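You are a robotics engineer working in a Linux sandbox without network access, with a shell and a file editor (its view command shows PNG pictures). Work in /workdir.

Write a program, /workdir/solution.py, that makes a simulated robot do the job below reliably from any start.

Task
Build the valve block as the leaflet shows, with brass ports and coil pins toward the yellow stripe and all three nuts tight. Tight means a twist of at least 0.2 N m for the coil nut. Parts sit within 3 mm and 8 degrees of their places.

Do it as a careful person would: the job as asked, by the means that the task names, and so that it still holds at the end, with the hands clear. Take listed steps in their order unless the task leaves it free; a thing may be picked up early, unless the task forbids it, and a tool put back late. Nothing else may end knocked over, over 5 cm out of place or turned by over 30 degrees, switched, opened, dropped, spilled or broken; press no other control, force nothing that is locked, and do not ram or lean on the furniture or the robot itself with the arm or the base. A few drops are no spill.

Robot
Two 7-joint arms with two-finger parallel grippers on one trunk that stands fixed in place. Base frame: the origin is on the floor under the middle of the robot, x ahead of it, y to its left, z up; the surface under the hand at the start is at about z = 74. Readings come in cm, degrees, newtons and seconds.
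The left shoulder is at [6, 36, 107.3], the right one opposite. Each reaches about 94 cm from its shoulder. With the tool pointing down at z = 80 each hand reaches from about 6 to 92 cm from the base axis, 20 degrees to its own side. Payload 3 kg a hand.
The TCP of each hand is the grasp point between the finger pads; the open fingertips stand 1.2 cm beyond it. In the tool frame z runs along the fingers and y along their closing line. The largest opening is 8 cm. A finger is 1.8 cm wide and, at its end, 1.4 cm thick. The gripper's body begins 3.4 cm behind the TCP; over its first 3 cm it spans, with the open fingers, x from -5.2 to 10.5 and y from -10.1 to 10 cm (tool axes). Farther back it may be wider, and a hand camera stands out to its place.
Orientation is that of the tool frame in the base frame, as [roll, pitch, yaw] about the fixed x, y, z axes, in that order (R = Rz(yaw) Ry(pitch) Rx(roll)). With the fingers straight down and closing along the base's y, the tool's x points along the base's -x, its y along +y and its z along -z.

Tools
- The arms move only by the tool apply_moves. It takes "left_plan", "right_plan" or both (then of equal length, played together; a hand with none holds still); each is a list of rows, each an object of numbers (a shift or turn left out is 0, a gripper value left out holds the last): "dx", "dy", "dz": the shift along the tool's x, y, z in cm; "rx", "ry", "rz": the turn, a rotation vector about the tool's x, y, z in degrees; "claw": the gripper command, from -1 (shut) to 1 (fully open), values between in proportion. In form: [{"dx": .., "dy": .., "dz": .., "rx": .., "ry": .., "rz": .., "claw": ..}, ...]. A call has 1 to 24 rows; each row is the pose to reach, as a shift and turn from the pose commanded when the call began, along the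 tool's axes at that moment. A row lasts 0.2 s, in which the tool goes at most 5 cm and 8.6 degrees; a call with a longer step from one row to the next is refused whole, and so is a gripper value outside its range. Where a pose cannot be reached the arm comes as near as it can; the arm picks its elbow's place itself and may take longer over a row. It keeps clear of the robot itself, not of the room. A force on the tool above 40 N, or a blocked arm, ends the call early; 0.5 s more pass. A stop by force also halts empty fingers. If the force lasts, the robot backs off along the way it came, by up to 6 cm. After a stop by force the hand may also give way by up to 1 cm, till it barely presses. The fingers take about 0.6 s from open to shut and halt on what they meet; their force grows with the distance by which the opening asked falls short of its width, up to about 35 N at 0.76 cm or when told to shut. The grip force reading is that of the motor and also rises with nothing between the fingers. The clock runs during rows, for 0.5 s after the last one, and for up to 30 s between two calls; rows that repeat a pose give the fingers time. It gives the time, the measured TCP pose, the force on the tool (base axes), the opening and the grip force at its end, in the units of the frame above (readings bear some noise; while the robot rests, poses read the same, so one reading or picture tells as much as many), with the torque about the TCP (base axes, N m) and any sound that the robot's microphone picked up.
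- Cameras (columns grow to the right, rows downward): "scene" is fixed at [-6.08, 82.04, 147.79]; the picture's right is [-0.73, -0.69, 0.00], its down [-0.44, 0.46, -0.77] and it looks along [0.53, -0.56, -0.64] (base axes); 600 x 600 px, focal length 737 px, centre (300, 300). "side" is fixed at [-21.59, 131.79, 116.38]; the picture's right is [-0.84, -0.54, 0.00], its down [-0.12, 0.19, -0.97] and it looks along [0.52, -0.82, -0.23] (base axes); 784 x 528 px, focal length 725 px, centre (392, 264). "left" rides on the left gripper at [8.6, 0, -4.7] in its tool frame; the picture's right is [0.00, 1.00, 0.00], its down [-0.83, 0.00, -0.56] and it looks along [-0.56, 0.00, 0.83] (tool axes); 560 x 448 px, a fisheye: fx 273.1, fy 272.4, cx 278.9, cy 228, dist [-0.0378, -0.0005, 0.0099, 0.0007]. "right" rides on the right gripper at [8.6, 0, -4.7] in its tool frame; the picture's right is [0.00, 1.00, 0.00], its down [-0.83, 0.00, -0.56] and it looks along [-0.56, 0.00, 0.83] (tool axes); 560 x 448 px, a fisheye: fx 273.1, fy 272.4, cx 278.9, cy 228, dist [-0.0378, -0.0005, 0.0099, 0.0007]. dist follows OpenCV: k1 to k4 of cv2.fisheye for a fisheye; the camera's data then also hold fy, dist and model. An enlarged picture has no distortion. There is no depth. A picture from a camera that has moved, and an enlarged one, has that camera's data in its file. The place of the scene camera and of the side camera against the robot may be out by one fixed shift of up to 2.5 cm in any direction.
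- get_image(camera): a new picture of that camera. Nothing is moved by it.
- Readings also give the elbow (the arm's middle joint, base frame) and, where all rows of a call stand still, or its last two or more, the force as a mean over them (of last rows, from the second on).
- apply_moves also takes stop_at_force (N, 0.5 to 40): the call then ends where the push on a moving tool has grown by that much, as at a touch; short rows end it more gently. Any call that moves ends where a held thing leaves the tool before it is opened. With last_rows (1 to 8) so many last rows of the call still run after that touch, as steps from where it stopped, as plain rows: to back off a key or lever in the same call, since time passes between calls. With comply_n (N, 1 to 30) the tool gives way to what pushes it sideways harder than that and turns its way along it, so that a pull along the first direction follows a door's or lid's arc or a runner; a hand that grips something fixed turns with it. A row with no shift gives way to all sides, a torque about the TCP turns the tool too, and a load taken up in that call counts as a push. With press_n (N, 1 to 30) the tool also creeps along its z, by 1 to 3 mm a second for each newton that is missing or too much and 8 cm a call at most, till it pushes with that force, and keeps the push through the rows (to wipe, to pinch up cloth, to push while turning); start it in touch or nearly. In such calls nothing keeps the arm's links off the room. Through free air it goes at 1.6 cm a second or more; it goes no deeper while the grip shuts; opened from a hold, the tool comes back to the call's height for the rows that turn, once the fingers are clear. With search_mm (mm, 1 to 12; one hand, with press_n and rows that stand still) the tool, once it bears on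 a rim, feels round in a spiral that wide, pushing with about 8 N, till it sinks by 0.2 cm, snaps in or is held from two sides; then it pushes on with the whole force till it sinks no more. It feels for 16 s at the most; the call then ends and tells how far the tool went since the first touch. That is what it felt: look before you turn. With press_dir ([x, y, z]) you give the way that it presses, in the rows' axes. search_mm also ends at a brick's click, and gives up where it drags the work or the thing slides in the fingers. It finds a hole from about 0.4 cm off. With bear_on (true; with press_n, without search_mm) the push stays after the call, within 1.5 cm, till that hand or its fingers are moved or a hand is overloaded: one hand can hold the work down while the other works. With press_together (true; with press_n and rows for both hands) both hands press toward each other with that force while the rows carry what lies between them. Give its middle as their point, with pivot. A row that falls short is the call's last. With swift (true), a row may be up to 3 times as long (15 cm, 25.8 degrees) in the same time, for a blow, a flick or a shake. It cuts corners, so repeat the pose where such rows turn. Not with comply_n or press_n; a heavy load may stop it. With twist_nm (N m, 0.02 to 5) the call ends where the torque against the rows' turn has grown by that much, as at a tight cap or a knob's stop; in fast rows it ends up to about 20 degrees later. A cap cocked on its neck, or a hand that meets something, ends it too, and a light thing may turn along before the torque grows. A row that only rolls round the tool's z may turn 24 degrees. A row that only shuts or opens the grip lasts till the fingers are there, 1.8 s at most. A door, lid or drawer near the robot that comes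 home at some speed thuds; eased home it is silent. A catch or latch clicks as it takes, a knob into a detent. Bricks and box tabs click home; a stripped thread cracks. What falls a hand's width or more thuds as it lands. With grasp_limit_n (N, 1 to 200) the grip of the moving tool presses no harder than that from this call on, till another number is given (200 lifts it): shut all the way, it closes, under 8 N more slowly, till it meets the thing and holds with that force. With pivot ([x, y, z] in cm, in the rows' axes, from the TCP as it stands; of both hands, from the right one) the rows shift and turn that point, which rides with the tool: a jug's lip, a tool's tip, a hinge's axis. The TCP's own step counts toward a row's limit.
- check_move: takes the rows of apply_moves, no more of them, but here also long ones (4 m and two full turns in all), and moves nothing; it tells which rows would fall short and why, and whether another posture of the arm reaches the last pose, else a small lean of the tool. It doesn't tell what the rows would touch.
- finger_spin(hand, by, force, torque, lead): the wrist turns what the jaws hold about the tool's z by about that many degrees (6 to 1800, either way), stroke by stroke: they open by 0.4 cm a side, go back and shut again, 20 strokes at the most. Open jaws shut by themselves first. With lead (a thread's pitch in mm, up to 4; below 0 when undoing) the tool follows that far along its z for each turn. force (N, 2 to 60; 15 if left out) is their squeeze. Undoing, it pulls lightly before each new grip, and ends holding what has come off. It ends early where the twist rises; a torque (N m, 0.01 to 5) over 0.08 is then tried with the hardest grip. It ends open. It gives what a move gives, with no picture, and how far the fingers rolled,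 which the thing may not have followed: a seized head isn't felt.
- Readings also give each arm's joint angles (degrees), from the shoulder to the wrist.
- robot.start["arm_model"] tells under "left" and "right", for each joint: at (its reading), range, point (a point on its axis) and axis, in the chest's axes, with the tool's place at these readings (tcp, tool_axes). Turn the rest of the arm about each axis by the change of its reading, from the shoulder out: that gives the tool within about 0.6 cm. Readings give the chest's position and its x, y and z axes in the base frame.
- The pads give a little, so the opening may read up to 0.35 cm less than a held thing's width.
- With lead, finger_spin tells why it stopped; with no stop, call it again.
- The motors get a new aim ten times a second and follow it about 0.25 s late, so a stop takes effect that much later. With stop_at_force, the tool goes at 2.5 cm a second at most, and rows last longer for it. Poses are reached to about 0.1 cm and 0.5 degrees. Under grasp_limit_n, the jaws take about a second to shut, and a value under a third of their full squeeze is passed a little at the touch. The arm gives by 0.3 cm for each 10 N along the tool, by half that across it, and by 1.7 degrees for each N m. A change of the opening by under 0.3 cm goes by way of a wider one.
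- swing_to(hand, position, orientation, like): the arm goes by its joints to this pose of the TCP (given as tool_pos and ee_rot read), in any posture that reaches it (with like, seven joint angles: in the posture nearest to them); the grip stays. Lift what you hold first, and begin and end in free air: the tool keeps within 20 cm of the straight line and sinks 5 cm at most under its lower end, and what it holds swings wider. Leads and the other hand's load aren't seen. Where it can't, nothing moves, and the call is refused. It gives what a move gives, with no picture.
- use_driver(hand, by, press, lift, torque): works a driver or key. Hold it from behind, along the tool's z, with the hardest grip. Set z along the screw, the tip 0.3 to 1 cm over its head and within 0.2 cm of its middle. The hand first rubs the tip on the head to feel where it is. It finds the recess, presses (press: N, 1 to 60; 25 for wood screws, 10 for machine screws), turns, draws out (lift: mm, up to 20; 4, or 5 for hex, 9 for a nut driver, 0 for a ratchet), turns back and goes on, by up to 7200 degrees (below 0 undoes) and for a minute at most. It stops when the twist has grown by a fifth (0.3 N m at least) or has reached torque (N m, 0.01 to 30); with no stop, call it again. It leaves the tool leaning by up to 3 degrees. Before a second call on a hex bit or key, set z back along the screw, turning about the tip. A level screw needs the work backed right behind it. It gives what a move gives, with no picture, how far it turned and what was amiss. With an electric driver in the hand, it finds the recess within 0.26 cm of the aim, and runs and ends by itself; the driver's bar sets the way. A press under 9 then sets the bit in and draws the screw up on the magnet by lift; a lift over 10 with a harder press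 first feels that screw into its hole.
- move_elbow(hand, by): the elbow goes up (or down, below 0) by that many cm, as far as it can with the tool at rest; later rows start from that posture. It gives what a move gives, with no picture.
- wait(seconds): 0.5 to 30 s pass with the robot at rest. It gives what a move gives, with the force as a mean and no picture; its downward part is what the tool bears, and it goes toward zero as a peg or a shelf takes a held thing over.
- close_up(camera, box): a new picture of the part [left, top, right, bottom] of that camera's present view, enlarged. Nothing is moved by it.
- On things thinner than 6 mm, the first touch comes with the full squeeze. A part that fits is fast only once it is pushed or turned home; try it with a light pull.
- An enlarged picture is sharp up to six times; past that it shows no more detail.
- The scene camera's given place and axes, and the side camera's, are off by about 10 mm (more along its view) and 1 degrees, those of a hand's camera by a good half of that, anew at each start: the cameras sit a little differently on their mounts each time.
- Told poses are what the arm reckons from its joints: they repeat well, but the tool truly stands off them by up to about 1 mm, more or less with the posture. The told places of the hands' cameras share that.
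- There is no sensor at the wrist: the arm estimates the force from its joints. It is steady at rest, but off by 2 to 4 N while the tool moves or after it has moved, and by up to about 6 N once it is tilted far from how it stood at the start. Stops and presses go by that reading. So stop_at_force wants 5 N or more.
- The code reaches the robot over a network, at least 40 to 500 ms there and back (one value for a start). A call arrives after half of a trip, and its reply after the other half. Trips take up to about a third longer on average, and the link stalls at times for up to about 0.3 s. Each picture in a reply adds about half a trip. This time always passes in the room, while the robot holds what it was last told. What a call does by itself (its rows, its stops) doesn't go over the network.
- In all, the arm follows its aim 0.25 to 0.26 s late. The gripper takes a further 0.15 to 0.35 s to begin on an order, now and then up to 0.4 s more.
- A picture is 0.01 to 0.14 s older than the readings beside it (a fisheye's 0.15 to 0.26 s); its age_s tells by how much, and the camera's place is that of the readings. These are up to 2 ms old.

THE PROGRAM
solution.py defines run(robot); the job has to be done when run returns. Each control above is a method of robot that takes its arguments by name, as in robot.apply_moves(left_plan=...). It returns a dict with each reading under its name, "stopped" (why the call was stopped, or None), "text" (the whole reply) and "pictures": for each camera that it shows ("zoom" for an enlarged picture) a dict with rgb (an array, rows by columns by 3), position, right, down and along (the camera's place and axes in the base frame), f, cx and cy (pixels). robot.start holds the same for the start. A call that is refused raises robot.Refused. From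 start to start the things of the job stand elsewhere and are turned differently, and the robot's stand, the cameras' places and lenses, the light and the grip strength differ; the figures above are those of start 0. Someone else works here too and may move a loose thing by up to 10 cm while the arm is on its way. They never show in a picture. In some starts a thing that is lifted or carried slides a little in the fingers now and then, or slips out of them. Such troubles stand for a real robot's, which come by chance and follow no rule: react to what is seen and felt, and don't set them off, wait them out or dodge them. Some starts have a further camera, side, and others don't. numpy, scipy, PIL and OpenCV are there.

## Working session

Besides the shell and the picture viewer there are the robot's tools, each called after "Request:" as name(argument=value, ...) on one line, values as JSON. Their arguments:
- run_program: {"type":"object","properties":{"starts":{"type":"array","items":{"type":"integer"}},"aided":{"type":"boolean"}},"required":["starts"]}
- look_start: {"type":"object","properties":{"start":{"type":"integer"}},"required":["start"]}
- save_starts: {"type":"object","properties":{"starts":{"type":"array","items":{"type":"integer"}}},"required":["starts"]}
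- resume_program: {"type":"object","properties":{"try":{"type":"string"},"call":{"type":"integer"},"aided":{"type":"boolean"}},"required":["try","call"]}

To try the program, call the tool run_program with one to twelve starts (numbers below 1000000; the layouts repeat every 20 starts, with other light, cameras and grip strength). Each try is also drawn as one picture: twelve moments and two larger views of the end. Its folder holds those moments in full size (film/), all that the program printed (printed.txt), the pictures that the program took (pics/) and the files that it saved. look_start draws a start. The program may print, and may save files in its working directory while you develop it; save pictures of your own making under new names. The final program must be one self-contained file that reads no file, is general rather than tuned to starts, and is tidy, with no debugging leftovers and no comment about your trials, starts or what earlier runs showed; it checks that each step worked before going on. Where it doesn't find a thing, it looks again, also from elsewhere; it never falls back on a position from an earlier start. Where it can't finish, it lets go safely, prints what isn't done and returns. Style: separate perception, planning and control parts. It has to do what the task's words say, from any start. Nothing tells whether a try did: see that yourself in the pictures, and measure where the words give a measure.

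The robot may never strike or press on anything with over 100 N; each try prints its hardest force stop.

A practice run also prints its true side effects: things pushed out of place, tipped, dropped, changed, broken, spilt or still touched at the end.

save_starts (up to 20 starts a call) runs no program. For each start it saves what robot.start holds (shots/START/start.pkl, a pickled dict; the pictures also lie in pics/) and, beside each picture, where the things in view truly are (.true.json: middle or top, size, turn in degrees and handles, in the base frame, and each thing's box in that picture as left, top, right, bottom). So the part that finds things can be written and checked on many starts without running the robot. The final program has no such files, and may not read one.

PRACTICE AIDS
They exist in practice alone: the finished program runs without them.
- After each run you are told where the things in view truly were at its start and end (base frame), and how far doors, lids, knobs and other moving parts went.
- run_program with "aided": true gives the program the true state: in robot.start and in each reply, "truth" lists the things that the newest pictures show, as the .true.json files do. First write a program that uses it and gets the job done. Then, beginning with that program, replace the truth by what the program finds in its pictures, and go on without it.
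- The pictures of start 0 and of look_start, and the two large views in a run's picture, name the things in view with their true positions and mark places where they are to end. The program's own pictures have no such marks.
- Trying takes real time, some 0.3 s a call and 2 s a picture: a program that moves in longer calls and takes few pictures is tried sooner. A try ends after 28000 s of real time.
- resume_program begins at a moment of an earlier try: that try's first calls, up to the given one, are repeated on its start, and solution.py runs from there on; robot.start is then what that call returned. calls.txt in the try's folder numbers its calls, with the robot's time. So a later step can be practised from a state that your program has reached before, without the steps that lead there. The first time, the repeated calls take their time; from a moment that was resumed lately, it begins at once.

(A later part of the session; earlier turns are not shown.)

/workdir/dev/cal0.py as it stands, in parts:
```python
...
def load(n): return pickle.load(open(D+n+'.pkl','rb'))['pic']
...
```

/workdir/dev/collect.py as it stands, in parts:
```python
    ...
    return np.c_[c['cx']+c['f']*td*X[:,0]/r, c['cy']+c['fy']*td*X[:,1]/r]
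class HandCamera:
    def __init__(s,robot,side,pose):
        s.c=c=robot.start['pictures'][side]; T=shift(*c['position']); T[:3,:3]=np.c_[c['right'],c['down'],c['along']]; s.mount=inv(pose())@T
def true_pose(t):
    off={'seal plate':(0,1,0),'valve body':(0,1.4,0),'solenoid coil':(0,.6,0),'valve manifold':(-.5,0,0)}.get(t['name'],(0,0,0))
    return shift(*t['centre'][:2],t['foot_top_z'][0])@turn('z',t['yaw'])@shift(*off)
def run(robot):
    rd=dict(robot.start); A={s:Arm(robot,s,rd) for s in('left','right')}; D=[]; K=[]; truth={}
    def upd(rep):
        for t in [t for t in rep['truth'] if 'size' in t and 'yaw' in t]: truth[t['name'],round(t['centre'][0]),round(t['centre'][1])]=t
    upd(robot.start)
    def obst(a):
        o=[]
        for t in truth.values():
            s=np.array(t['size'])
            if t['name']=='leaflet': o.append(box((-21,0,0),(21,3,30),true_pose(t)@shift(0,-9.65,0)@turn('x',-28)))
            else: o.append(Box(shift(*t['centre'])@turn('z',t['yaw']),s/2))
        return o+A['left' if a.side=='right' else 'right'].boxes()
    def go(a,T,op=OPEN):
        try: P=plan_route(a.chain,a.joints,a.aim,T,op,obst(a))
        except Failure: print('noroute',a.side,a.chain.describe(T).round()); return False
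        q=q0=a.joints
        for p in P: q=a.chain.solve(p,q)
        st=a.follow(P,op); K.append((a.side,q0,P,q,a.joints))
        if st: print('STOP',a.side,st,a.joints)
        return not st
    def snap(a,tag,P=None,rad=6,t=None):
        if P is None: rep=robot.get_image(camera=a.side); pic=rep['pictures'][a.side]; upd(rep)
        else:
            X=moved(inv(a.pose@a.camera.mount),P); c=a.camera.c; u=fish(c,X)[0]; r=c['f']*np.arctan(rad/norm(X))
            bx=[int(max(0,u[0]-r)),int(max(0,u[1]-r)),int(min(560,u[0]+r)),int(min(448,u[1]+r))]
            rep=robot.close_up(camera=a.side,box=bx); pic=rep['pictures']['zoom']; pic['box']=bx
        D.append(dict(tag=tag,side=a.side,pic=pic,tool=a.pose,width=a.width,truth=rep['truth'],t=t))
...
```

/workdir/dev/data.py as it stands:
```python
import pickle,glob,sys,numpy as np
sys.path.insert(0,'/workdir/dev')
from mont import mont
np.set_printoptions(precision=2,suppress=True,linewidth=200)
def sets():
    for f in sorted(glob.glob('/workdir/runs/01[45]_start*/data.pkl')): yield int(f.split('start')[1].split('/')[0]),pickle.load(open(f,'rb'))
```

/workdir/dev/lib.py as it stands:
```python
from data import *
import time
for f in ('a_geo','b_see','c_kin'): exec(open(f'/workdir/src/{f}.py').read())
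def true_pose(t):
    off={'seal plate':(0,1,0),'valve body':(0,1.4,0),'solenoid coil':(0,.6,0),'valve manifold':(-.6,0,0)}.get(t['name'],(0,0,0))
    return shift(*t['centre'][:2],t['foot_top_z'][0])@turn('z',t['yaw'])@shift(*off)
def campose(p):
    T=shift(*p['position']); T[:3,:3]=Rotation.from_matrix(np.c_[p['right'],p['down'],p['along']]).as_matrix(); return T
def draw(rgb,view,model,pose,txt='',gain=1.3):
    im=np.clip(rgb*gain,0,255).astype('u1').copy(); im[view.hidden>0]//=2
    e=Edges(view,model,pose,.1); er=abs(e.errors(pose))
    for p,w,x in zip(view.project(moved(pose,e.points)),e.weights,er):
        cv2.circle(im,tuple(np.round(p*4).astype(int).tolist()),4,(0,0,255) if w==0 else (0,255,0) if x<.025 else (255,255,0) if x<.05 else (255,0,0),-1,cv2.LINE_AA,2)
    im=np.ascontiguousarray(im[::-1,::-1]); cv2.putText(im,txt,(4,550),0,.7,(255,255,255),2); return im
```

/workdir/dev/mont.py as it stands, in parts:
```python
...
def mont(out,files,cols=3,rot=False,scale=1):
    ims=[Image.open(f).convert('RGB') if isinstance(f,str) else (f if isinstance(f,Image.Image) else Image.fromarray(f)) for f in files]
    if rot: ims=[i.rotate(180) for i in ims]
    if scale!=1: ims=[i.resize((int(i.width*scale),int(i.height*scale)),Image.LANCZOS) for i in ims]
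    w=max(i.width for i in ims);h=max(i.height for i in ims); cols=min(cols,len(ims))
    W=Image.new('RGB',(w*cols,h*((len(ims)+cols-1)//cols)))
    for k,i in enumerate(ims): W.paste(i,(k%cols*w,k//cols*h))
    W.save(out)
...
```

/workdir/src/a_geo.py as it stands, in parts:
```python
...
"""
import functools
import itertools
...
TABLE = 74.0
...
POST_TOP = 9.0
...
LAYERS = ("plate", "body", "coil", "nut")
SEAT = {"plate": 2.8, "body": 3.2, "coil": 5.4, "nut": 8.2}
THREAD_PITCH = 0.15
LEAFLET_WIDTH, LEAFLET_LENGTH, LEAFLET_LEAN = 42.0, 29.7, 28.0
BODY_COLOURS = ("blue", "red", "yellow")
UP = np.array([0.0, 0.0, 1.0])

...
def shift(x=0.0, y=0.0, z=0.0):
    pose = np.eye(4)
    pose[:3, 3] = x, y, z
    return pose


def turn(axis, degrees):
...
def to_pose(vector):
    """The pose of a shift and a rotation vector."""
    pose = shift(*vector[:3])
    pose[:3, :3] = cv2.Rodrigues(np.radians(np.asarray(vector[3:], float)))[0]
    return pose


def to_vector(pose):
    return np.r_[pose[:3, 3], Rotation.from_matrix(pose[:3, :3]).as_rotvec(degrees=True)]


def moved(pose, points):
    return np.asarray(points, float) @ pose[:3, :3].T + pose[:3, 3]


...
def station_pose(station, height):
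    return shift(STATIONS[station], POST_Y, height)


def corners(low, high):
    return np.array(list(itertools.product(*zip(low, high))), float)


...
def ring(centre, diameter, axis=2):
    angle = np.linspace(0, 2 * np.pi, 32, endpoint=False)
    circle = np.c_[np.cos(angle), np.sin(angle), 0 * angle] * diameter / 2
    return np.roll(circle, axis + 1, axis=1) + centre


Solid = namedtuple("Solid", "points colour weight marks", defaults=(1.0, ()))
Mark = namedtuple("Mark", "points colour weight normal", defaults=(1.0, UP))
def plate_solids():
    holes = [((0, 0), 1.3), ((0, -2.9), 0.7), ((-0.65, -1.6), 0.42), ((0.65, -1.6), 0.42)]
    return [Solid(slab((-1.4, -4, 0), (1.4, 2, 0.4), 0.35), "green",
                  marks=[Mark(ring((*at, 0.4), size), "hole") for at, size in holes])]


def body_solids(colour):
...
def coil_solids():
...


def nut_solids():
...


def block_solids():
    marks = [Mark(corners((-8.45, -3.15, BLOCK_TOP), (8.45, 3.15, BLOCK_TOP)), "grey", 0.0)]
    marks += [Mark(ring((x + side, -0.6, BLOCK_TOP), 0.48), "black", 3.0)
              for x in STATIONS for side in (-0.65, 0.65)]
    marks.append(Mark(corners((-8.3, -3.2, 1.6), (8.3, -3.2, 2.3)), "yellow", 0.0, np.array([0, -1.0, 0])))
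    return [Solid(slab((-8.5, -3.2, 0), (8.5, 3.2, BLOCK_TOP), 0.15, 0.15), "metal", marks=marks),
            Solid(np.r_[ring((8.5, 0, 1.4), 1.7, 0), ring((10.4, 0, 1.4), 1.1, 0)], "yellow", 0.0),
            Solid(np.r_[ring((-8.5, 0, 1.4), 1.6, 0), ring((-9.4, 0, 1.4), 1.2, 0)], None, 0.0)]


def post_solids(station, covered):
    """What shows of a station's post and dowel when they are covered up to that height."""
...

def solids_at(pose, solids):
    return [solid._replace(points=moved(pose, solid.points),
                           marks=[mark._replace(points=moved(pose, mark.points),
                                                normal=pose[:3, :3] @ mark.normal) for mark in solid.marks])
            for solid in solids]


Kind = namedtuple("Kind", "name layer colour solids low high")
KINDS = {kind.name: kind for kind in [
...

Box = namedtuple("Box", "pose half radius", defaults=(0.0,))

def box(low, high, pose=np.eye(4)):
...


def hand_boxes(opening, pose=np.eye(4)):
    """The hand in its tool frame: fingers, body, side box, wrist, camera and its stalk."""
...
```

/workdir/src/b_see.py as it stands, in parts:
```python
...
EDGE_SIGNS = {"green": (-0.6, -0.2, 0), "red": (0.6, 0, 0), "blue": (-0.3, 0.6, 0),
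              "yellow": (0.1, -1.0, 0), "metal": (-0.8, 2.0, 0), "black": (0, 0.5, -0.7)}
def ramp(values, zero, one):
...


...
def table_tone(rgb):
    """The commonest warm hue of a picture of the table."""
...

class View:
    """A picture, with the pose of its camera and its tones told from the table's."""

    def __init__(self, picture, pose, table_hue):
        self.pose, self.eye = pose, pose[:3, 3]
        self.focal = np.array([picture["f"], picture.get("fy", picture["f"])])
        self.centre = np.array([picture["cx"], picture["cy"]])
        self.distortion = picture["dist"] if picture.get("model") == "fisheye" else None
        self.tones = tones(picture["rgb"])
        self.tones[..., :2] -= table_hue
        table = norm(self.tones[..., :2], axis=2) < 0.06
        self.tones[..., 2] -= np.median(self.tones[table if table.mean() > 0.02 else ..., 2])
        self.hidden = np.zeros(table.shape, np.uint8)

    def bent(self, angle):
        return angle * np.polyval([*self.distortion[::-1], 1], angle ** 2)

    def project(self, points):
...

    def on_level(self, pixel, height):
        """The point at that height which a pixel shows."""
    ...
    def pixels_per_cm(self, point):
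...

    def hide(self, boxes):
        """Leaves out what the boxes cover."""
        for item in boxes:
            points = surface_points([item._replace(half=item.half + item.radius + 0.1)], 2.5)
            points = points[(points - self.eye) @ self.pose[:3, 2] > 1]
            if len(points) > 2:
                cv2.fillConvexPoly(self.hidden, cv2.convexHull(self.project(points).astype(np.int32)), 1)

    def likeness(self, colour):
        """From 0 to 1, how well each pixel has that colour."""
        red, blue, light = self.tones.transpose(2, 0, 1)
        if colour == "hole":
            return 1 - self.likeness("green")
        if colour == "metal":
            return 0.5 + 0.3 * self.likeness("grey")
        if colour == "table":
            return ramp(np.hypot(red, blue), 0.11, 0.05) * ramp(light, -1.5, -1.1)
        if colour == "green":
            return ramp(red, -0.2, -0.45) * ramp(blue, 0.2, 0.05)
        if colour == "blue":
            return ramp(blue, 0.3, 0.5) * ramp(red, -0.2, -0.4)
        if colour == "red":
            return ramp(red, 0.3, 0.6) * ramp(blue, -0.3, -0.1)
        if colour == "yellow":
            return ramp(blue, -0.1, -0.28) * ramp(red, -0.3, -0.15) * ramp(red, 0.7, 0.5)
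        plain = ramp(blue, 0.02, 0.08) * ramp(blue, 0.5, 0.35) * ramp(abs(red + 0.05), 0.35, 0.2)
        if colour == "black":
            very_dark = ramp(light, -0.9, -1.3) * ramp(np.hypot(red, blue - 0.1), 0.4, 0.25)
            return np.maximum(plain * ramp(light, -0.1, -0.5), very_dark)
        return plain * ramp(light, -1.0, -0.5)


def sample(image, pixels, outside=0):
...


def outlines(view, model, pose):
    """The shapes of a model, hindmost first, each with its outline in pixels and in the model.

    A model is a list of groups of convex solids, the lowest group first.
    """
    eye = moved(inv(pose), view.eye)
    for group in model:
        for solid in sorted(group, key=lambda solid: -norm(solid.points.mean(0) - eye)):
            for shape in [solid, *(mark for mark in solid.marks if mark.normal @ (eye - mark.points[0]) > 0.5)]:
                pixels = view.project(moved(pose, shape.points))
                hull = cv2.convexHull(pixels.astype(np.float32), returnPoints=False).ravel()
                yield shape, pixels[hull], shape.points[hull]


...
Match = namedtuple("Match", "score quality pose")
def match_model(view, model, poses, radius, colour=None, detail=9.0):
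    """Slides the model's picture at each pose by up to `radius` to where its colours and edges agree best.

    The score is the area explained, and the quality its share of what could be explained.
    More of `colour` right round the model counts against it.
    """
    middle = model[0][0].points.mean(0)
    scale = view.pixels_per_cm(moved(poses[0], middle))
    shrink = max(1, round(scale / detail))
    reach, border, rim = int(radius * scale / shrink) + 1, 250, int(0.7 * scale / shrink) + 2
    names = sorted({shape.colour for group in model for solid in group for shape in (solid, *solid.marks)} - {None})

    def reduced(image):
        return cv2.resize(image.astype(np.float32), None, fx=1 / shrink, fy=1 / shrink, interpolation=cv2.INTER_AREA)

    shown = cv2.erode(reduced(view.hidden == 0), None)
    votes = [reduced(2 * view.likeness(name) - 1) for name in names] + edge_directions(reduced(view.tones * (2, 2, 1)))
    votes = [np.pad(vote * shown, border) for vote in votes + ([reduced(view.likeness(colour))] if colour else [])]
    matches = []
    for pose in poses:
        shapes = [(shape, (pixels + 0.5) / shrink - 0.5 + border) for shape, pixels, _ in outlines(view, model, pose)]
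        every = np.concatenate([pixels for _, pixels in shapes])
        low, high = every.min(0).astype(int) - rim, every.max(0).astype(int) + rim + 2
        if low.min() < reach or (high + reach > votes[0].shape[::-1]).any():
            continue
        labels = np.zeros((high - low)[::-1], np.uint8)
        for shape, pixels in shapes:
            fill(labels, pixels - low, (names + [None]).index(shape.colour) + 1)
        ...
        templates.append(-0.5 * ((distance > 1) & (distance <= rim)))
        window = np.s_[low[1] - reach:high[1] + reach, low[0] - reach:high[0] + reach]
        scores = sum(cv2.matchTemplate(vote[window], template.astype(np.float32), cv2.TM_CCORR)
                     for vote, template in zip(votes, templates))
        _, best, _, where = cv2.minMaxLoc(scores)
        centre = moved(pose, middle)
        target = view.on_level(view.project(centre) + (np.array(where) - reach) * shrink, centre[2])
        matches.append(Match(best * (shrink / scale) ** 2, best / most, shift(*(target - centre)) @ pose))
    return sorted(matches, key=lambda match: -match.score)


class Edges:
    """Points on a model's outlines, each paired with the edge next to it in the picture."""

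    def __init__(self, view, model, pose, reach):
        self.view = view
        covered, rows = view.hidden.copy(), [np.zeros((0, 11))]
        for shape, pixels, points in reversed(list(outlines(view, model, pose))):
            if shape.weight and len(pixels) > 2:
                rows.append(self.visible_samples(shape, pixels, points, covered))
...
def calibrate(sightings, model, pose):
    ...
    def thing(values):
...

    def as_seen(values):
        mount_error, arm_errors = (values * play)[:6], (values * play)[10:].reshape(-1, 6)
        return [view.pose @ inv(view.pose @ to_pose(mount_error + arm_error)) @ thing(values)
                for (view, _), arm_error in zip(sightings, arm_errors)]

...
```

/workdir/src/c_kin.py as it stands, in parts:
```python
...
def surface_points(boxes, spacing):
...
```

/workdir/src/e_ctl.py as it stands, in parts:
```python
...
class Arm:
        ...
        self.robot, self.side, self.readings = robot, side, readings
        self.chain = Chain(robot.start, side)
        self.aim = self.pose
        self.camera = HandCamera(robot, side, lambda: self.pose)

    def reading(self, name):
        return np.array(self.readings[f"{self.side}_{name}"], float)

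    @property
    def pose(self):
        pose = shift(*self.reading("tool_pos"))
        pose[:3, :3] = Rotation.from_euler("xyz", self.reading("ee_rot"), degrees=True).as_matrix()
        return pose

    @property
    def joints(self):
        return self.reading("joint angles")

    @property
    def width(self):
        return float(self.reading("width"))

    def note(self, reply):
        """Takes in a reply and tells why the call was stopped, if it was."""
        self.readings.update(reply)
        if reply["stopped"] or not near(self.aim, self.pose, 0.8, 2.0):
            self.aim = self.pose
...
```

View /workdir/view/a.png

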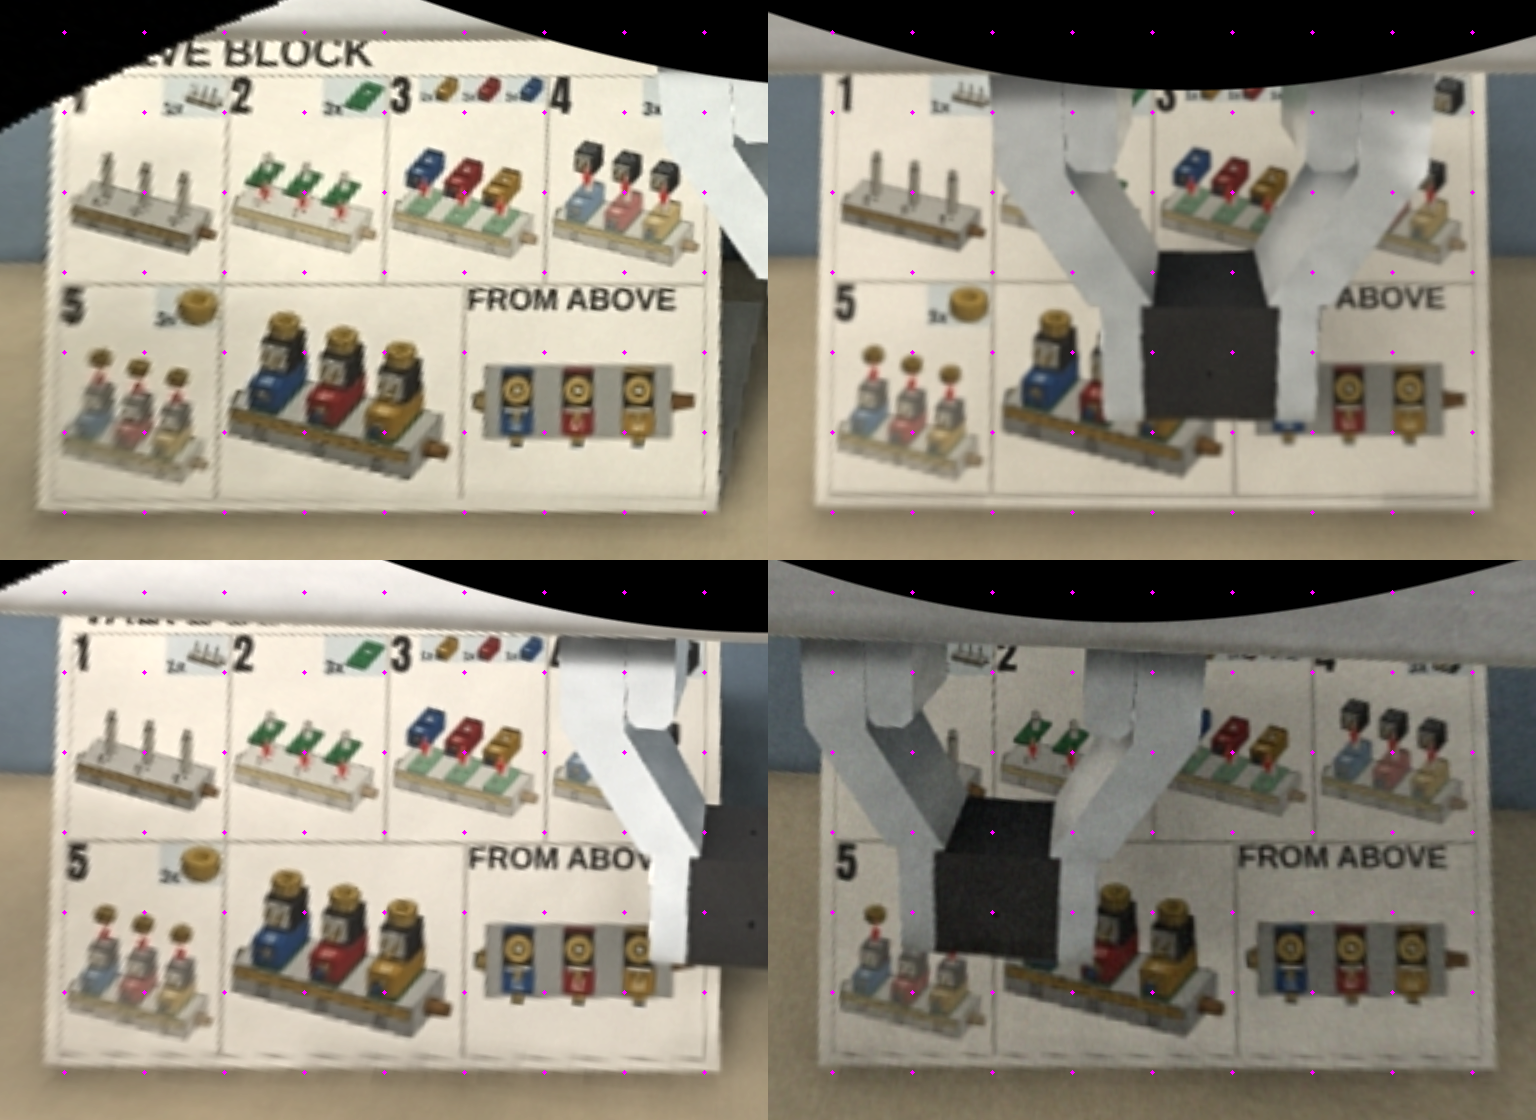

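```bash
cd /workdir && python3 - <<'E'
s=open('src/a_geo.py').read()
s=s.replace('''LEAFLET_WIDTH, LEAFLET_LENGTH, LEAFLET_LEAN = 42.0, 29.7, 28.0
''','''LEAFLET_LEAN = 28.0
LEAFLET_BODIES = ((-6.6, 0, 7.4), (-2.9, 0, 6.7), (0.8, 0, 5.8))
''')
s=s.replace('''def solids_at(pose''','''def leaflet_solids():
    """The leaning sheet, with its pictures of the finished block; its frame is at its lower edge."""
    pictures = [[(-9.5, 5), (1.5, 2.2), (3.2, 4.5), (2, 10), (-7, 12)], [(6.3, 4.8), (18, 4.8), (18, 9.3), (6.3, 9.3)]]
    marks = [Mark(np.insert(picture, 1, 0, axis=1), "ink", 0.0, FRONT) for picture in pictures]
    return solids_at(turn("x", -LEAFLET_LEAN), [Solid(corners((-21, 0, 0), (21, 0, 29.7)), "grey", marks=marks)])


def solids_at(pose''')
s=s.replace('UP = np.array([0.0, 0.0, 1.0])','UP, FRONT = np.array([0.0, 0.0, 1.0]), np.array([0.0, -1.0, 0.0])').replace('np.array([0, -1.0, 0])','FRONT')
a=s.index('Kind = namedtuple'); b=s.index('Box = namedtuple')
s=s[:a]+'''class Kind:
    """A sort of thing: its main colour, its shape and the box that holds it."""

    def __init__(self, name, layer, colour, model, low, high):
        self.name, self.layer, self.colour, self.model = name, layer, colour, model
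        self.low, self.high = np.array(low, float), np.array(high, float)
        self.middle = middle_of(model)


def middle_of(model):
    return model[0][0].points.mean(0)


def block_model(stacks):
    """The manifold with the kinds of part that are stacked on its stations."""
    model = [block_solids()]
    for station, stack in enumerate(stacks):
        model += [solids_at(station_pose(station, SEAT[kind.layer]), kind.model[0]) for kind in stack]
        if len(stack) < len(LAYERS):
            model.append(post_solids(station, SEAT[LAYERS[len(stack)]]))
    return model


PLATE = Kind("seal plate", "plate", "green", [plate_solids()], (-1.4, -4, 0), (1.4, 2, 0.4))
BODIES = [Kind(f"{colour} body", "body", colour, [body_solids(colour)], (-1.4, -4.8, 0), (1.4, 2, 2.4))
          for colour in ("blue", "red", "yellow")]
COIL = Kind("coil", "coil", "black", [coil_solids()], (-1.4, -2.8, 0), (1.4, 1.6, 2.8))
NUT = Kind("nut", "nut", "yellow", [nut_solids()], (-1.3, -1.3, 0), (1.3, 1.3, 1.5))
MANIFOLD = Kind("manifold", None, "grey", block_model([[], [], []]), (-9.4, -3.2, 0), (10.4, 3.2, POST_TOP))
LEAFLET = Kind("leaflet", None, "red", [leaflet_solids()], (-21, 0, 0), (21, 19.3, 26.5))

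'''+s[b:]
s=s.replace('BODY_COLOURS = ("blue", "red", "yellow")\n','').replace('import functools','import copy\nimport functools')
open('src/a_geo.py','w').write(s)

s=open('src/b_see.py').read()
s=s.replace('''    def __init__(self, picture, pose, table_hue):
        self.pose, self.eye = pose, pose[:3, 3]
''','''    def __init__(self, picture, mount, table_hue):
        self.pose, self.mount = camera_pose(picture), mount
''')
s=s.replace('''    def bent(self''','''    @property
    def eye(self):
        return self.pose[:3, 3]

    def corrected(self, mount_error):
        view = copy.copy(self)
        view.mount = self.mount @ mount_error
        view.pose = view.mount @ inv(self.mount) @ self.pose
        return view

    def bent(self''')
s=s.replace('''class View:''','''def camera_pose(picture):
    pose = shift(*picture["position"])
    pose[:3, :3] = Rotation.from_matrix(np.c_[picture["right"], picture["down"], picture["along"]]).as_matrix()
    return pose


class View:''')
a=s.index('    def hide(self'); b=s.index('    def likeness')
s=s[:a]+'''    def without(self, boxes):
        """This view, leaving out what the boxes cover."""
        view = copy.copy(self)
        view.hidden = self.hidden.copy()
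        for item in boxes:
            points = surface_points([item._replace(half=item.half + item.radius + 0.1)], 2.5)
            rays = points - self.eye
            points = points[rays @ self.pose[:3, 2] > 0.2 * norm(rays, axis=1)]
            if len(points) > 2:
                cv2.fillConvexPoly(view.hidden, cv2.convexHull(self.project(points).astype(np.int32)), 1)
        return view

    def share(self, colour, points):
        """How much of the points shows, and has that colour."""
        return sample((self.likeness(colour) * (self.hidden == 0)).astype(np.float32), self.project(points)).mean()

'''+s[b:]
s=s.replace('''        if colour == "table":''','''        if colour == "ink":
            return ramp(light, 0.0, -0.3)
        if colour == "table":''')
s=s.replace('''    A model is a list of groups of convex solids, the lowest group first.
    """
    eye = moved(inv(pose), view.eye)
    for group in model:
''','''    A model is a list of groups of convex solids: a base, then stacks that stand on it in a row along x.
    """
    eye = moved(inv(pose), view.eye)
    for group in [model[0], *sorted(model[1:], key=lambda group: -abs(round(middle_of([group])[0], 1) - eye[0]))]:
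''')
s=s.replace('model[0][0].points.mean(0)','middle_of(model)')
s=s.replace('view.pose @ inv(view.pose @ to_pose(mount_error + arm_error))','view.mount @ inv(view.mount @ to_pose(mount_error + arm_error))')
s=s.replace('''    matches = []
    for pose in poses:''','''    matches = [Match(0.0, 0.0, poses[0])]
    for pose in poses:''').replace("return sorted(matches, key=lambda match: -match.score)","return max(matches, key=lambda match: match.score)")
s=s.replace('''class Edges:''','''def locate(view, model, pose, radius, spin, depth=0.0, **options):
    """The best match within a radius of a pose, turned by up to `spin` and nearer or farther by up to `depth`."""
    middle, steps = middle_of(model), int(np.ceil(spin / 12))
    for _ in range(2):
        ray = view.eye - moved(pose, middle)
        poses = [shift(*ray / norm(ray) * nearer) @ pose @ shift(*middle) @ turn("z", yaw) @ shift(*-middle)
                 for yaw in sorted(np.linspace(-spin, spin, 2 * steps + 1), key=abs)
                 for nearer in sorted(set(np.linspace(-depth, depth, 5)), key=abs)]
        match = match_model(view, model, poses, radius, **options)
        pose, radius, depth = match.pose, max(0.5, radius / 3), depth * 0.4
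        spin, steps = 0.6 * spin / max(steps, 1), min(steps, 2)
    return match


def search(view, kind, height, model=None):
    """A match for each patch in a view that has the colour and about the size of that kind of thing."""
    model = model or kind.model
    mask = ((view.likeness(kind.colour) > 0.5) & (view.hidden == 0)).astype(np.uint8)
    _, _, stats, centres = cv2.connectedComponentsWithStats(cv2.morphologyEx(mask, cv2.MORPH_OPEN, None))
    footprint = np.prod((kind.high - kind.low)[:2])
    for area, centre in zip(stats[1:, cv2.CC_STAT_AREA], centres[1:]):
        point = view.on_level(centre, height + kind.middle[2])
        if within_work_area(point) and 0.15 < area / view.pixels_per_cm(point) ** 2 / footprint < 3.5:
            yield locate(view, model, shift(*(point - kind.middle)), 0.5 * np.sqrt(footprint),
                         0 if kind is NUT else 180, colour=kind.colour)


def within_work_area(point):
    return 15 < point[0] < 105 and -60 < point[1] < 80


def find_leaflet(views):
    """The leaflet's pose, found from the red body in its picture of the finished block."""
    cell = moved(turn("x", -LEAFLET_LEAN), LEAFLET_BODIES[1])
    best = None
    for view in views:
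        mask = ((view.likeness("red") > 0.5) & (view.hidden == 0)).astype(np.uint8)
        _, _, stats, centres = cv2.connectedComponentsWithStats(mask)
        for area, centre in zip(stats[1:, cv2.CC_STAT_AREA], centres[1:]):
            point = view.on_level(centre, TABLE + cell[2])
            if within_work_area(point) and 3 < area / view.pixels_per_cm(point) ** 2 < 16:
                match = locate(view, LEAFLET.model, shift(*point) @ turn("z", -90) @ shift(*-cell), 5, 24, detail=2.5)
                if match.quality > 0.3:
                    match = locate(view, LEAFLET.model, match.pose, 2, 3)
                    best = match if not best or match.quality > best.quality else best
    return best


def read_leaflet(views, pose):
    """The bodies of the leaflet's finished block, station by station, or None where that is unclear."""
    sheet = pose @ turn("x", -LEAFLET_LEAN)
    cells = [moved(sheet, np.r_[ring(cell, 0.8, 1), ring(cell, 1.8, 1)]) for cell in LEAFLET_BODIES]
    shares = np.array([[max(view.share(kind.colour, cell) for view in views) for kind in BODIES] for cell in cells])
    ranked, order = np.sort(shares), shares.argmax(1)
    if len(set(order)) == len(BODIES) and (ranked[:, -1] > ranked[:, -2] + 0.25).all():
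        return [BODIES[index] for index in order]
    return None


class Edges:''')
s+='''

class HandCamera:
    """The camera on a gripper. Its views leave out the hand and what it holds."""

    def __init__(self, robot, arm):
        self.robot, self.arm = robot, arm
        picture = robot.start["pictures"][arm.side]
        self.told_mount = inv(arm.pose) @ camera_pose(picture)
        self.error = np.eye(4)
        self.table_hue = table_tone(picture["rgb"])
        self.lens = View(picture, camera_pose(picture), self.table_hue)

    @property
    def mount(self):
        return self.told_mount @ self.error

    def view(self, picture):
        view = View(picture, self.arm.pose @ self.told_mount, self.table_hue).corrected(self.error)
        return view.without(hand_boxes(self.arm.width, self.arm.pose)[:7])

    def wide(self):
        return self.view(self.robot.get_image(camera=self.arm.side)["pictures"][self.arm.side])

    def zoom(self, point, radius):
        local = moved(inv(self.arm.pose @ self.mount), point)
        size = np.array(self.lens.hidden.shape[::-1])
        half = min(self.lens.focal[0] * np.arctan(radius / norm(local)), size.min() / 2)
        centre = np.clip(self.lens.project(moved(self.lens.pose, local)), half, size - half)
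        frame = np.r_[centre - half, centre + half].astype(int).tolist()
        return self.view(self.robot.close_up(camera=self.arm.side, box=frame)["pictures"]["zoom"])
'''
open('src/b_see.py','w').write(s)
E
cat > dev/t_sur.py <<'E'
from lib import *
C=pickle.load(open('C.pkl','rb')); ims=[]
for s,d in sets():
    t0=time.time()
    X=[x for x in d['D'] if x['tag']=='wide']
    V=[View(x['pic'],campose(x['pic']),C[s,x['side']][1]).without(hand_boxes(x['width'],x['tool'])[:7]) for x in X]
    print(s,'hue diff',[table_tone(d['start']['pictures'][h]['rgb'])-C[s,h][1] for h in('left','right')])
    L=[true_pose(t)@shift(0,-9.65,0) for t in d['truth'] if t['name']=='leaflet']
    m=find_leaflet(V); o=read_leaflet(V,m.pose)
    print('  leaflet',round(m.quality,2),to_vector(inv(L[0])@m.pose)[[0,1,5]] if L else m.pose[:2,3],o and [k.colour for k in o],round(time.time()-t0,1))
    LB=[box((-22,0,-.5),(22,1,30),m.pose@turn('x',-28))]
    V2=[View(x['pic'],campose(x['pic']),C[s,x['side']][1]).corrected(C[s,x['side']][0]).without(hand_boxes(x['width'],x['tool'])[:7]+LB) for x in X]
    V=[v.without(LB) for v in V]
    for kind,n,z in [(MANIFOLD,'valve manifold',74),(PLATE,'seal plate',75.4),*[(b,'valve body',74) for b in BODIES],(COIL,'solenoid coil',74),(NUT,'coil nut',74)]:
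        M=sorted([m for v in (V if kind is MANIFOLD else V2) for m in search(v,kind,z)],key=lambda m:-m.quality); K=[]
        for m in M:
            if all(norm(moved(m.pose,kind.middle)-moved(k.pose,kind.middle))>2.5 for k in K): K.append(m)
        T=[true_pose(t) for t in d['truth'] if t['name']==n]; out=[]
        N=3 if kind in(PLATE,COIL,NUT) else 1
        for m in K[:N+1]:
            e=min([to_vector(inv(t)@m.pose)[[0,1,5]] for t in T],key=lambda e:norm(e[:2]))
            out.append(f"{m.quality:.2f}:{norm(e[:2]):.1f}/{e[2]:.0f}" if norm(e[:2])<4 else f"{m.quality:.2f}@{m.pose[0,3]:.0f},{m.pose[1,3]:.0f}")
        print('  ',kind.name,*out,end=';')
        V2=[v.without([box(kind.low-.3,kind.high+.3,m.pose) for m in K[:N]]) for v in V2]
    print(round(time.time()-t0,1))
E
cd dev; python3 t_sur.py
```

```text
25 hue diff [array([ 0., -0.], dtype=float32), array([0., 0.], dtype=float32)]Traceback (most recent call last):
  File "/workdir/dev/t_sur.py", line 9, in <module>
    m=find_leaflet(V); o=read_leaflet(V,m.pose)
                                        ^^^^^^
AttributeError: 'NoneType' object has no attribute 'pose'
```

```bash
cd /workdir/dev && python3 - <<'E'
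from lib import *
C=pickle.load(open('C.pkl','rb')); ims=[]
for s,d in list(sets())[:3]:
    X=[x for x in d['D'] if x['tag']=='wide']
    V=[View(x['pic'],campose(x['pic']),C[s,x['side']][1]).without(hand_boxes(x['width'],x['tool'])[:7]) for x in X]
    L=[true_pose(t)@shift(0,-9.65,0) for t in d['truth'] if t['name']=='leaflet'][0]
    cell = moved(turn("x", -LEAFLET_LEAN), LEAFLET_BODIES[1])
    for view in V:
        m=locate(view, LEAFLET.model,L,3,0); print(s,'true',m[:2])
        mask = ((view.likeness("red") > 0.5) & (view.hidden == 0)).astype(np.uint8)
        _, _, stats, centres = cv2.connectedComponentsWithStats(mask)
        for area, centre in zip(stats[1:, cv2.CC_STAT_AREA], centres[1:]):
            point = view.on_level(centre, TABLE + cell[2])
            if norm(point-moved(L,cell))<5:
                m=locate(view, LEAFLET.model, shift(*point) @ turn("z", -90) @ shift(*-cell), 5, 24, detail=2.5)
                print('   ',area / view.pixels_per_cm(point) ** 2,m[:2],to_vector(inv(L)@m.pose))
E
```

```text
25 true (np.float64(58.18401617370505), np.float64(0.0436098012421278))
25 true (np.float64(7.7415739644057675), np.float64(0.006095393083175988))
25 true (np.float64(161.31754475096238), np.float64(0.12729053415606348))
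25 true (np.float64(63.32251895014851), np.float64(0.05232871522720804))
21 true (np.float64(314.8029807851386), np.float64(0.2690940460088145))
    1.6419781466385668 (np.float64(315.63828443980634), np.float64(0.27034704577169416)) [-2.11  0.82  0.    0.    0.    0.  ]
21 true (np.float64(157.6235344173111), np.float64(0.12706385356309507))
21 true (np.float64(398.7329240120686), np.float64(0.350498630963905))
    2.6547088599741735 (np.float64(442.11824517455756), np.float64(0.3480715088598584)) [-1.24  0.71  0.    0.    0.    0.  ]
21 true (np.float64(209.85587936534836), np.float64(0.1905354657409888))
22 true (np.float64(171.68097565392), np.float64(0.13980849029148085))
22 true (np.float64(12.894811862377196), np.float64(0.009989175397487135))
22 true (np.float64(225.2380964263903), np.float64(0.18528540266130725))
    1.9399060670688097 (np.float64(261.05132879334826), np.float64(0.1888354369534961)) [-1.94  3.41  0.    0.    0.    1.  ]
22 true (np.float64(94.07891046509567), np.float64(0.07866283996697677))
```

```bash
cd /workdir && python3 - <<'E'
s=open('src/a_geo.py').read()
a=s.index('def leaflet_solids'); b=s.index('def solids_at')
s=s[:a]+s[b:]
s=s.replace('''LEAFLET = Kind("leaflet", None, "red", [leaflet_solids()], (-21, 0, 0), (21, 19.3, 26.5))\n''','')
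open('src/a_geo.py','w').write(s)
s=open('src/b_see.py').read()
a=s.index('def find_leaflet'); b=s.index('class Edges')
s=s[:a]+'''def leaflet_spots():
    """Points that show paper, print and bare table, in the frame of the leaflet's lower edge."""
    def on_sheet(*lines):
        points = np.concatenate([np.linspace(start, end, count) for start, end, count in lines])
        return moved(turn("x", -LEAFLET_LEAN), np.insert(points, 1, 0, axis=1))

    return {"grey": on_sheet(((-20, 1.6), (20, 1.6), 16), ((-20.5, 3), (-20.5, 12), 4), ((20.5, 3), (20.5, 12), 4),
                             ((4, 6), (4, 12), 3), ((7, 11), (18, 11), 4), ((7, 3.3), (18, 3.3), 4)),
            "ink": on_sheet(((-8, 6), (1, 3.5), 6), ((-6.5, 9.5), (1, 8), 3), ((7, 5.8), (17, 5.8), 5),
                            ((7, 8.3), (17, 8.3), 5)),
            "table": np.r_[np.linspace((-22, -1.5, 0), (22, -1.5, 0), 16), corners((-23, -0.5, 0), (23, 1, 0))]}


def find_leaflet(views):
    """The leaflet's pose, from a coarse and a fine search over all the views, or None."""
    centre, span, step = np.array([78.0, 10.0, -90.0]), np.array([26.0, 40.0, 28.0]), np.array([1.3, 2.0, 4.0])
    for _ in range(2):
        axes = [np.arange(c - s, c + s + d / 2, d) for c, s, d in zip(centre, span, step)]
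        grid = np.stack(np.meshgrid(*axes), -1).reshape(-1, 3)
        turns = Rotation.from_euler("z", grid[:, 2:], degrees=True).as_matrix()
        votes = np.zeros((len(grid), 2))
        for colour, spots in leaflet_spots().items():
            points = np.einsum("nij,kj->nki", turns, spots) + (grid * (1, 1, 0) + TABLE * UP)[:, None]
            for view in views:
                image = np.dstack([2 * view.likeness(colour) - 1, np.ones_like(view.hidden)])
                image[view.hidden > 0] = 0
                votes += sample(image.astype(np.float32), view.project(points)).sum(1)
        best = votes[:, 0].argmax()
        centre, span, step = grid[best], step, step / 4
    score, shown = votes[best]
    return shift(*centre[:2], TABLE) @ turn("z", centre[2]) if score > 0.4 * max(shown, 80) else None


def read_leaflet(views, pose):
    """The bodies of the leaflet's finished block, station by station, or None where that is unclear."""
    cells = moved(pose @ turn("x", -LEAFLET_LEAN), [ring(cell, 1.2, 1) for cell in LEAFLET_BODIES])
    hues = [sample(view.tones, view.project(cells)).mean(1)[:, :2] for view in views
            if not sample(view.hidden, view.project(cells), 1).any()]
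    if not hues:
        return None
    fits = np.mean(hues, 0) @ np.transpose([EDGE_SIGNS[kind.colour][:2] for kind in BODIES])
    ranked = sorted((fits[range(3), order].sum(), order) for order in itertools.permutations(range(3)))
    return [BODIES[index] for index in ranked[-1][1]] if ranked[-1][0] > ranked[-2][0] + 0.15 else None


'''+s[b:]
open('src/b_see.py','w').write(s)
s=open('dev/t_sur.py').read()
s=s.replace("m=find_leaflet(V); o=read_leaflet(V,m.pose)","m=Match(0,0,find_leaflet(V)); o=read_leaflet(V,m.pose)")
s=s.replace("from lib import *","from lib import *\nexec(open('/workdir/src/b_see.py').read().replace('    score, shown = votes[best]','    score, shown = votes[best]; print(round(score/shown,2),shown,end=\" \")').replace('    return [BODIES[index]','    print(round(ranked[-1][0]-ranked[-2][0],2),len(hues),end=\"\");return [BODIES[index]'))")
s=s.replace("[table_tone(d['start']['pictures'][h]['rgb'])-C[s,h][1] for h in('left','right')]","abs(np.array([table_tone(d['start']['pictures'][h]['rgb'])-C[s,h][1] for h in('left','right')])).max().round(3),end=' '")
open('dev/t_sur.py','w').write(s)
E
cd dev; python3 t_sur.py
```

```text
25 hue diff 0.003 0.98 116.53125   leaflet 0 [ 0.85  0.27 -2.  ] None 1.7
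   manifold 0.78:0.7/2 0.48@28,-51;   seal plate 0.73:0.3/-1 0.71:0.1/-1 0.70:0.1/-1 0.10@47,81;   blue body 0.57:0.3/-1 0.13@32,19;   red body 0.71:0.1/-2;   yellow body 0.81:0.1/2 0.11@69,6;   coil 0.74:0.0/2 0.74:0.1/1 0.70:0.3/3 0.28@19,43;   nut 0.85:0.1/-137 0.68:0.2/-122 0.62:0.2/-89;28.5
21 hue diff 0.007 0.91 260.625 0.21 2  leaflet 0 [ 0.4  -0.15  2.  ] ['blue', 'red', 'yellow'] 1.6
   manifold 0.87:0.5/-1 0.42@22,-52;   seal plate 0.72:0.1/-1 0.72:0.1/-1 0.70:0.0/-1 0.11@37,82;   blue body 0.55:0.0/-2 0.01@21,20;   red body 0.72:0.1/1;   yellow body 0.79:0.3/2 0.17@44,7;   coil 0.78:0.2/-0 0.72:0.4/6 0.58:0.1/1 0.31@47,43;   nut 0.82:0.2/-12 0.78:0.1/151 0.67:0.3/-73;23.5
22 hue diff 0.002 0.92 157.5625 0.32 1  leaflet 0 [-0.45  1.27 -1.  ] ['blue', 'red', 'yellow'] 1.6
   manifold 0.77:0.3/-0 0.52@29,-50;   seal plate 0.68:0.2/0 0.64:0.2/0 0.63:0.2/0;   blue body 0.48:0.3/1 0.18@31,18;   red body 0.66:0.2/1;   yellow body 0.72:0.3/-2 0.00@40,-4;   coil 0.69:0.2/-0 0.66:0.6/-2 0.31@47,39 0.27@49,44;   nut 0.91:0.3/178 0.81:0.5/-137 0.74:0.4/-68;29.1
26 hue diff 0.013 0.91 224.974609375 0.61 2  leaflet 0 [ 0.43 -0.42 -2.  ] ['blue', 'red', 'yellow'] 1.9
   manifold 0.66:0.6/179 0.45@23,-55;   seal plate 0.70:0.0/0 0.69:0.1/0 0.67:0.2/0 0.00@39,78;   blue body 0.58:0.1/2 0.12@27,2;   red body 0.65:0.6/2;   yellow body 0.81:0.3/0 0.00@40,9;   coil 0.71:0.3/0 0.66:0.4/0 0.34:0.3/0 0.29@47,41;   nut 0.85:0.4/73 0.79:0.2/163 0.77:0.2/-164;25.3
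29 hue diff 0.008 0.94 252.40625 0.12 2  leaflet 0 [2.38 0.75 1.  ] None 1.5
   manifold 0.75:0.4/-1 0.35@21,-1;   seal plate 0.72:0.3/-1 0.71:0.2/-1 0.70:0.3/-1 0.05@38,77;   blue body 0.54:0.4/-2 0.09@21,19;   red body 0.70:0.3/-1;   yellow body 0.79:0.2/-1 0.00@37,-20;   coil 0.81:0.2/2 0.72:0.2/-4 0.72:0.3/1 0.32@32,25;   nut 0.79:0.2/-131 0.73:0.1/-104 0.67:0.3/-107;21.4
32 hue diff 0.003 0.98 206.28125 0.46 1  leaflet 0 [-0.61  0.08 -4.  ] ['blue', 'red', 'yellow'] 1.8
   manifold 0.78:0.9/-2 0.46@23,-61;   seal plate 0.74:0.3/-0 0.73:0.1/-0 0.71:0.1/-0 0.09@42,77;   blue body 0.66:0.2/1 0.21@27,-0;   red body 0.73:0.2/-1;   yellow body 0.81:0.2/-1 0.09@47,-14;   coil 0.74:0.3/2 0.70:0.1/1 0.70:0.2/-2 0.35@52,29;   nut 0.92:0.1/-57 0.78:0.1/120 0.73:0.2/110;29.5
33 hue diff 0.0 0.36 206.5 Traceback (most recent call last):
  File "/workdir/dev/t_sur.py", line 10, in <module>
    m=Match(0,0,find_leaflet(V)); o=read_leaflet(V,m.pose)
                                    ~~~~~~~~~~~~^^^^^^^^^^
  File "<string>", line 273, in read_leaflet
ValueError: matmul: Input operand 0 does not have enough dimensions (has 0, gufunc core with signature (n?,k),(k,m?)->(n?,m?) requires 1)
```

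```bash
cd /workdir/dev && python3 - <<'E'
from lib import *
C=pickle.load(open('C.pkl','rb')); ims=[]
for s,d in sets():
    if s not in (33,22): continue
    X=[x for x in d['D'] if x['tag']=='wide'][2:]
    for x in X:
        v=View(x['pic'],campose(x['pic']),C[s,x['side']][1]).without(hand_boxes(x['width'],x['tool'])[:7]); print(C[s,x['side']][1])
        im=(np.dstack([v.likeness(c) for c in('black','table','grey')])*255).astype('u1'); im[v.hidden>0]//=3
        ims+=[x['pic']['rgb'],im]
mont('/workdir/view/a.png',ims,4,rot=True,scale=.85)
E
```

```text
[ 0.12 -0.23]
[ 0.13 -0.25]
[ 0.07 -0.13]
[ 0.08 -0.13]
```

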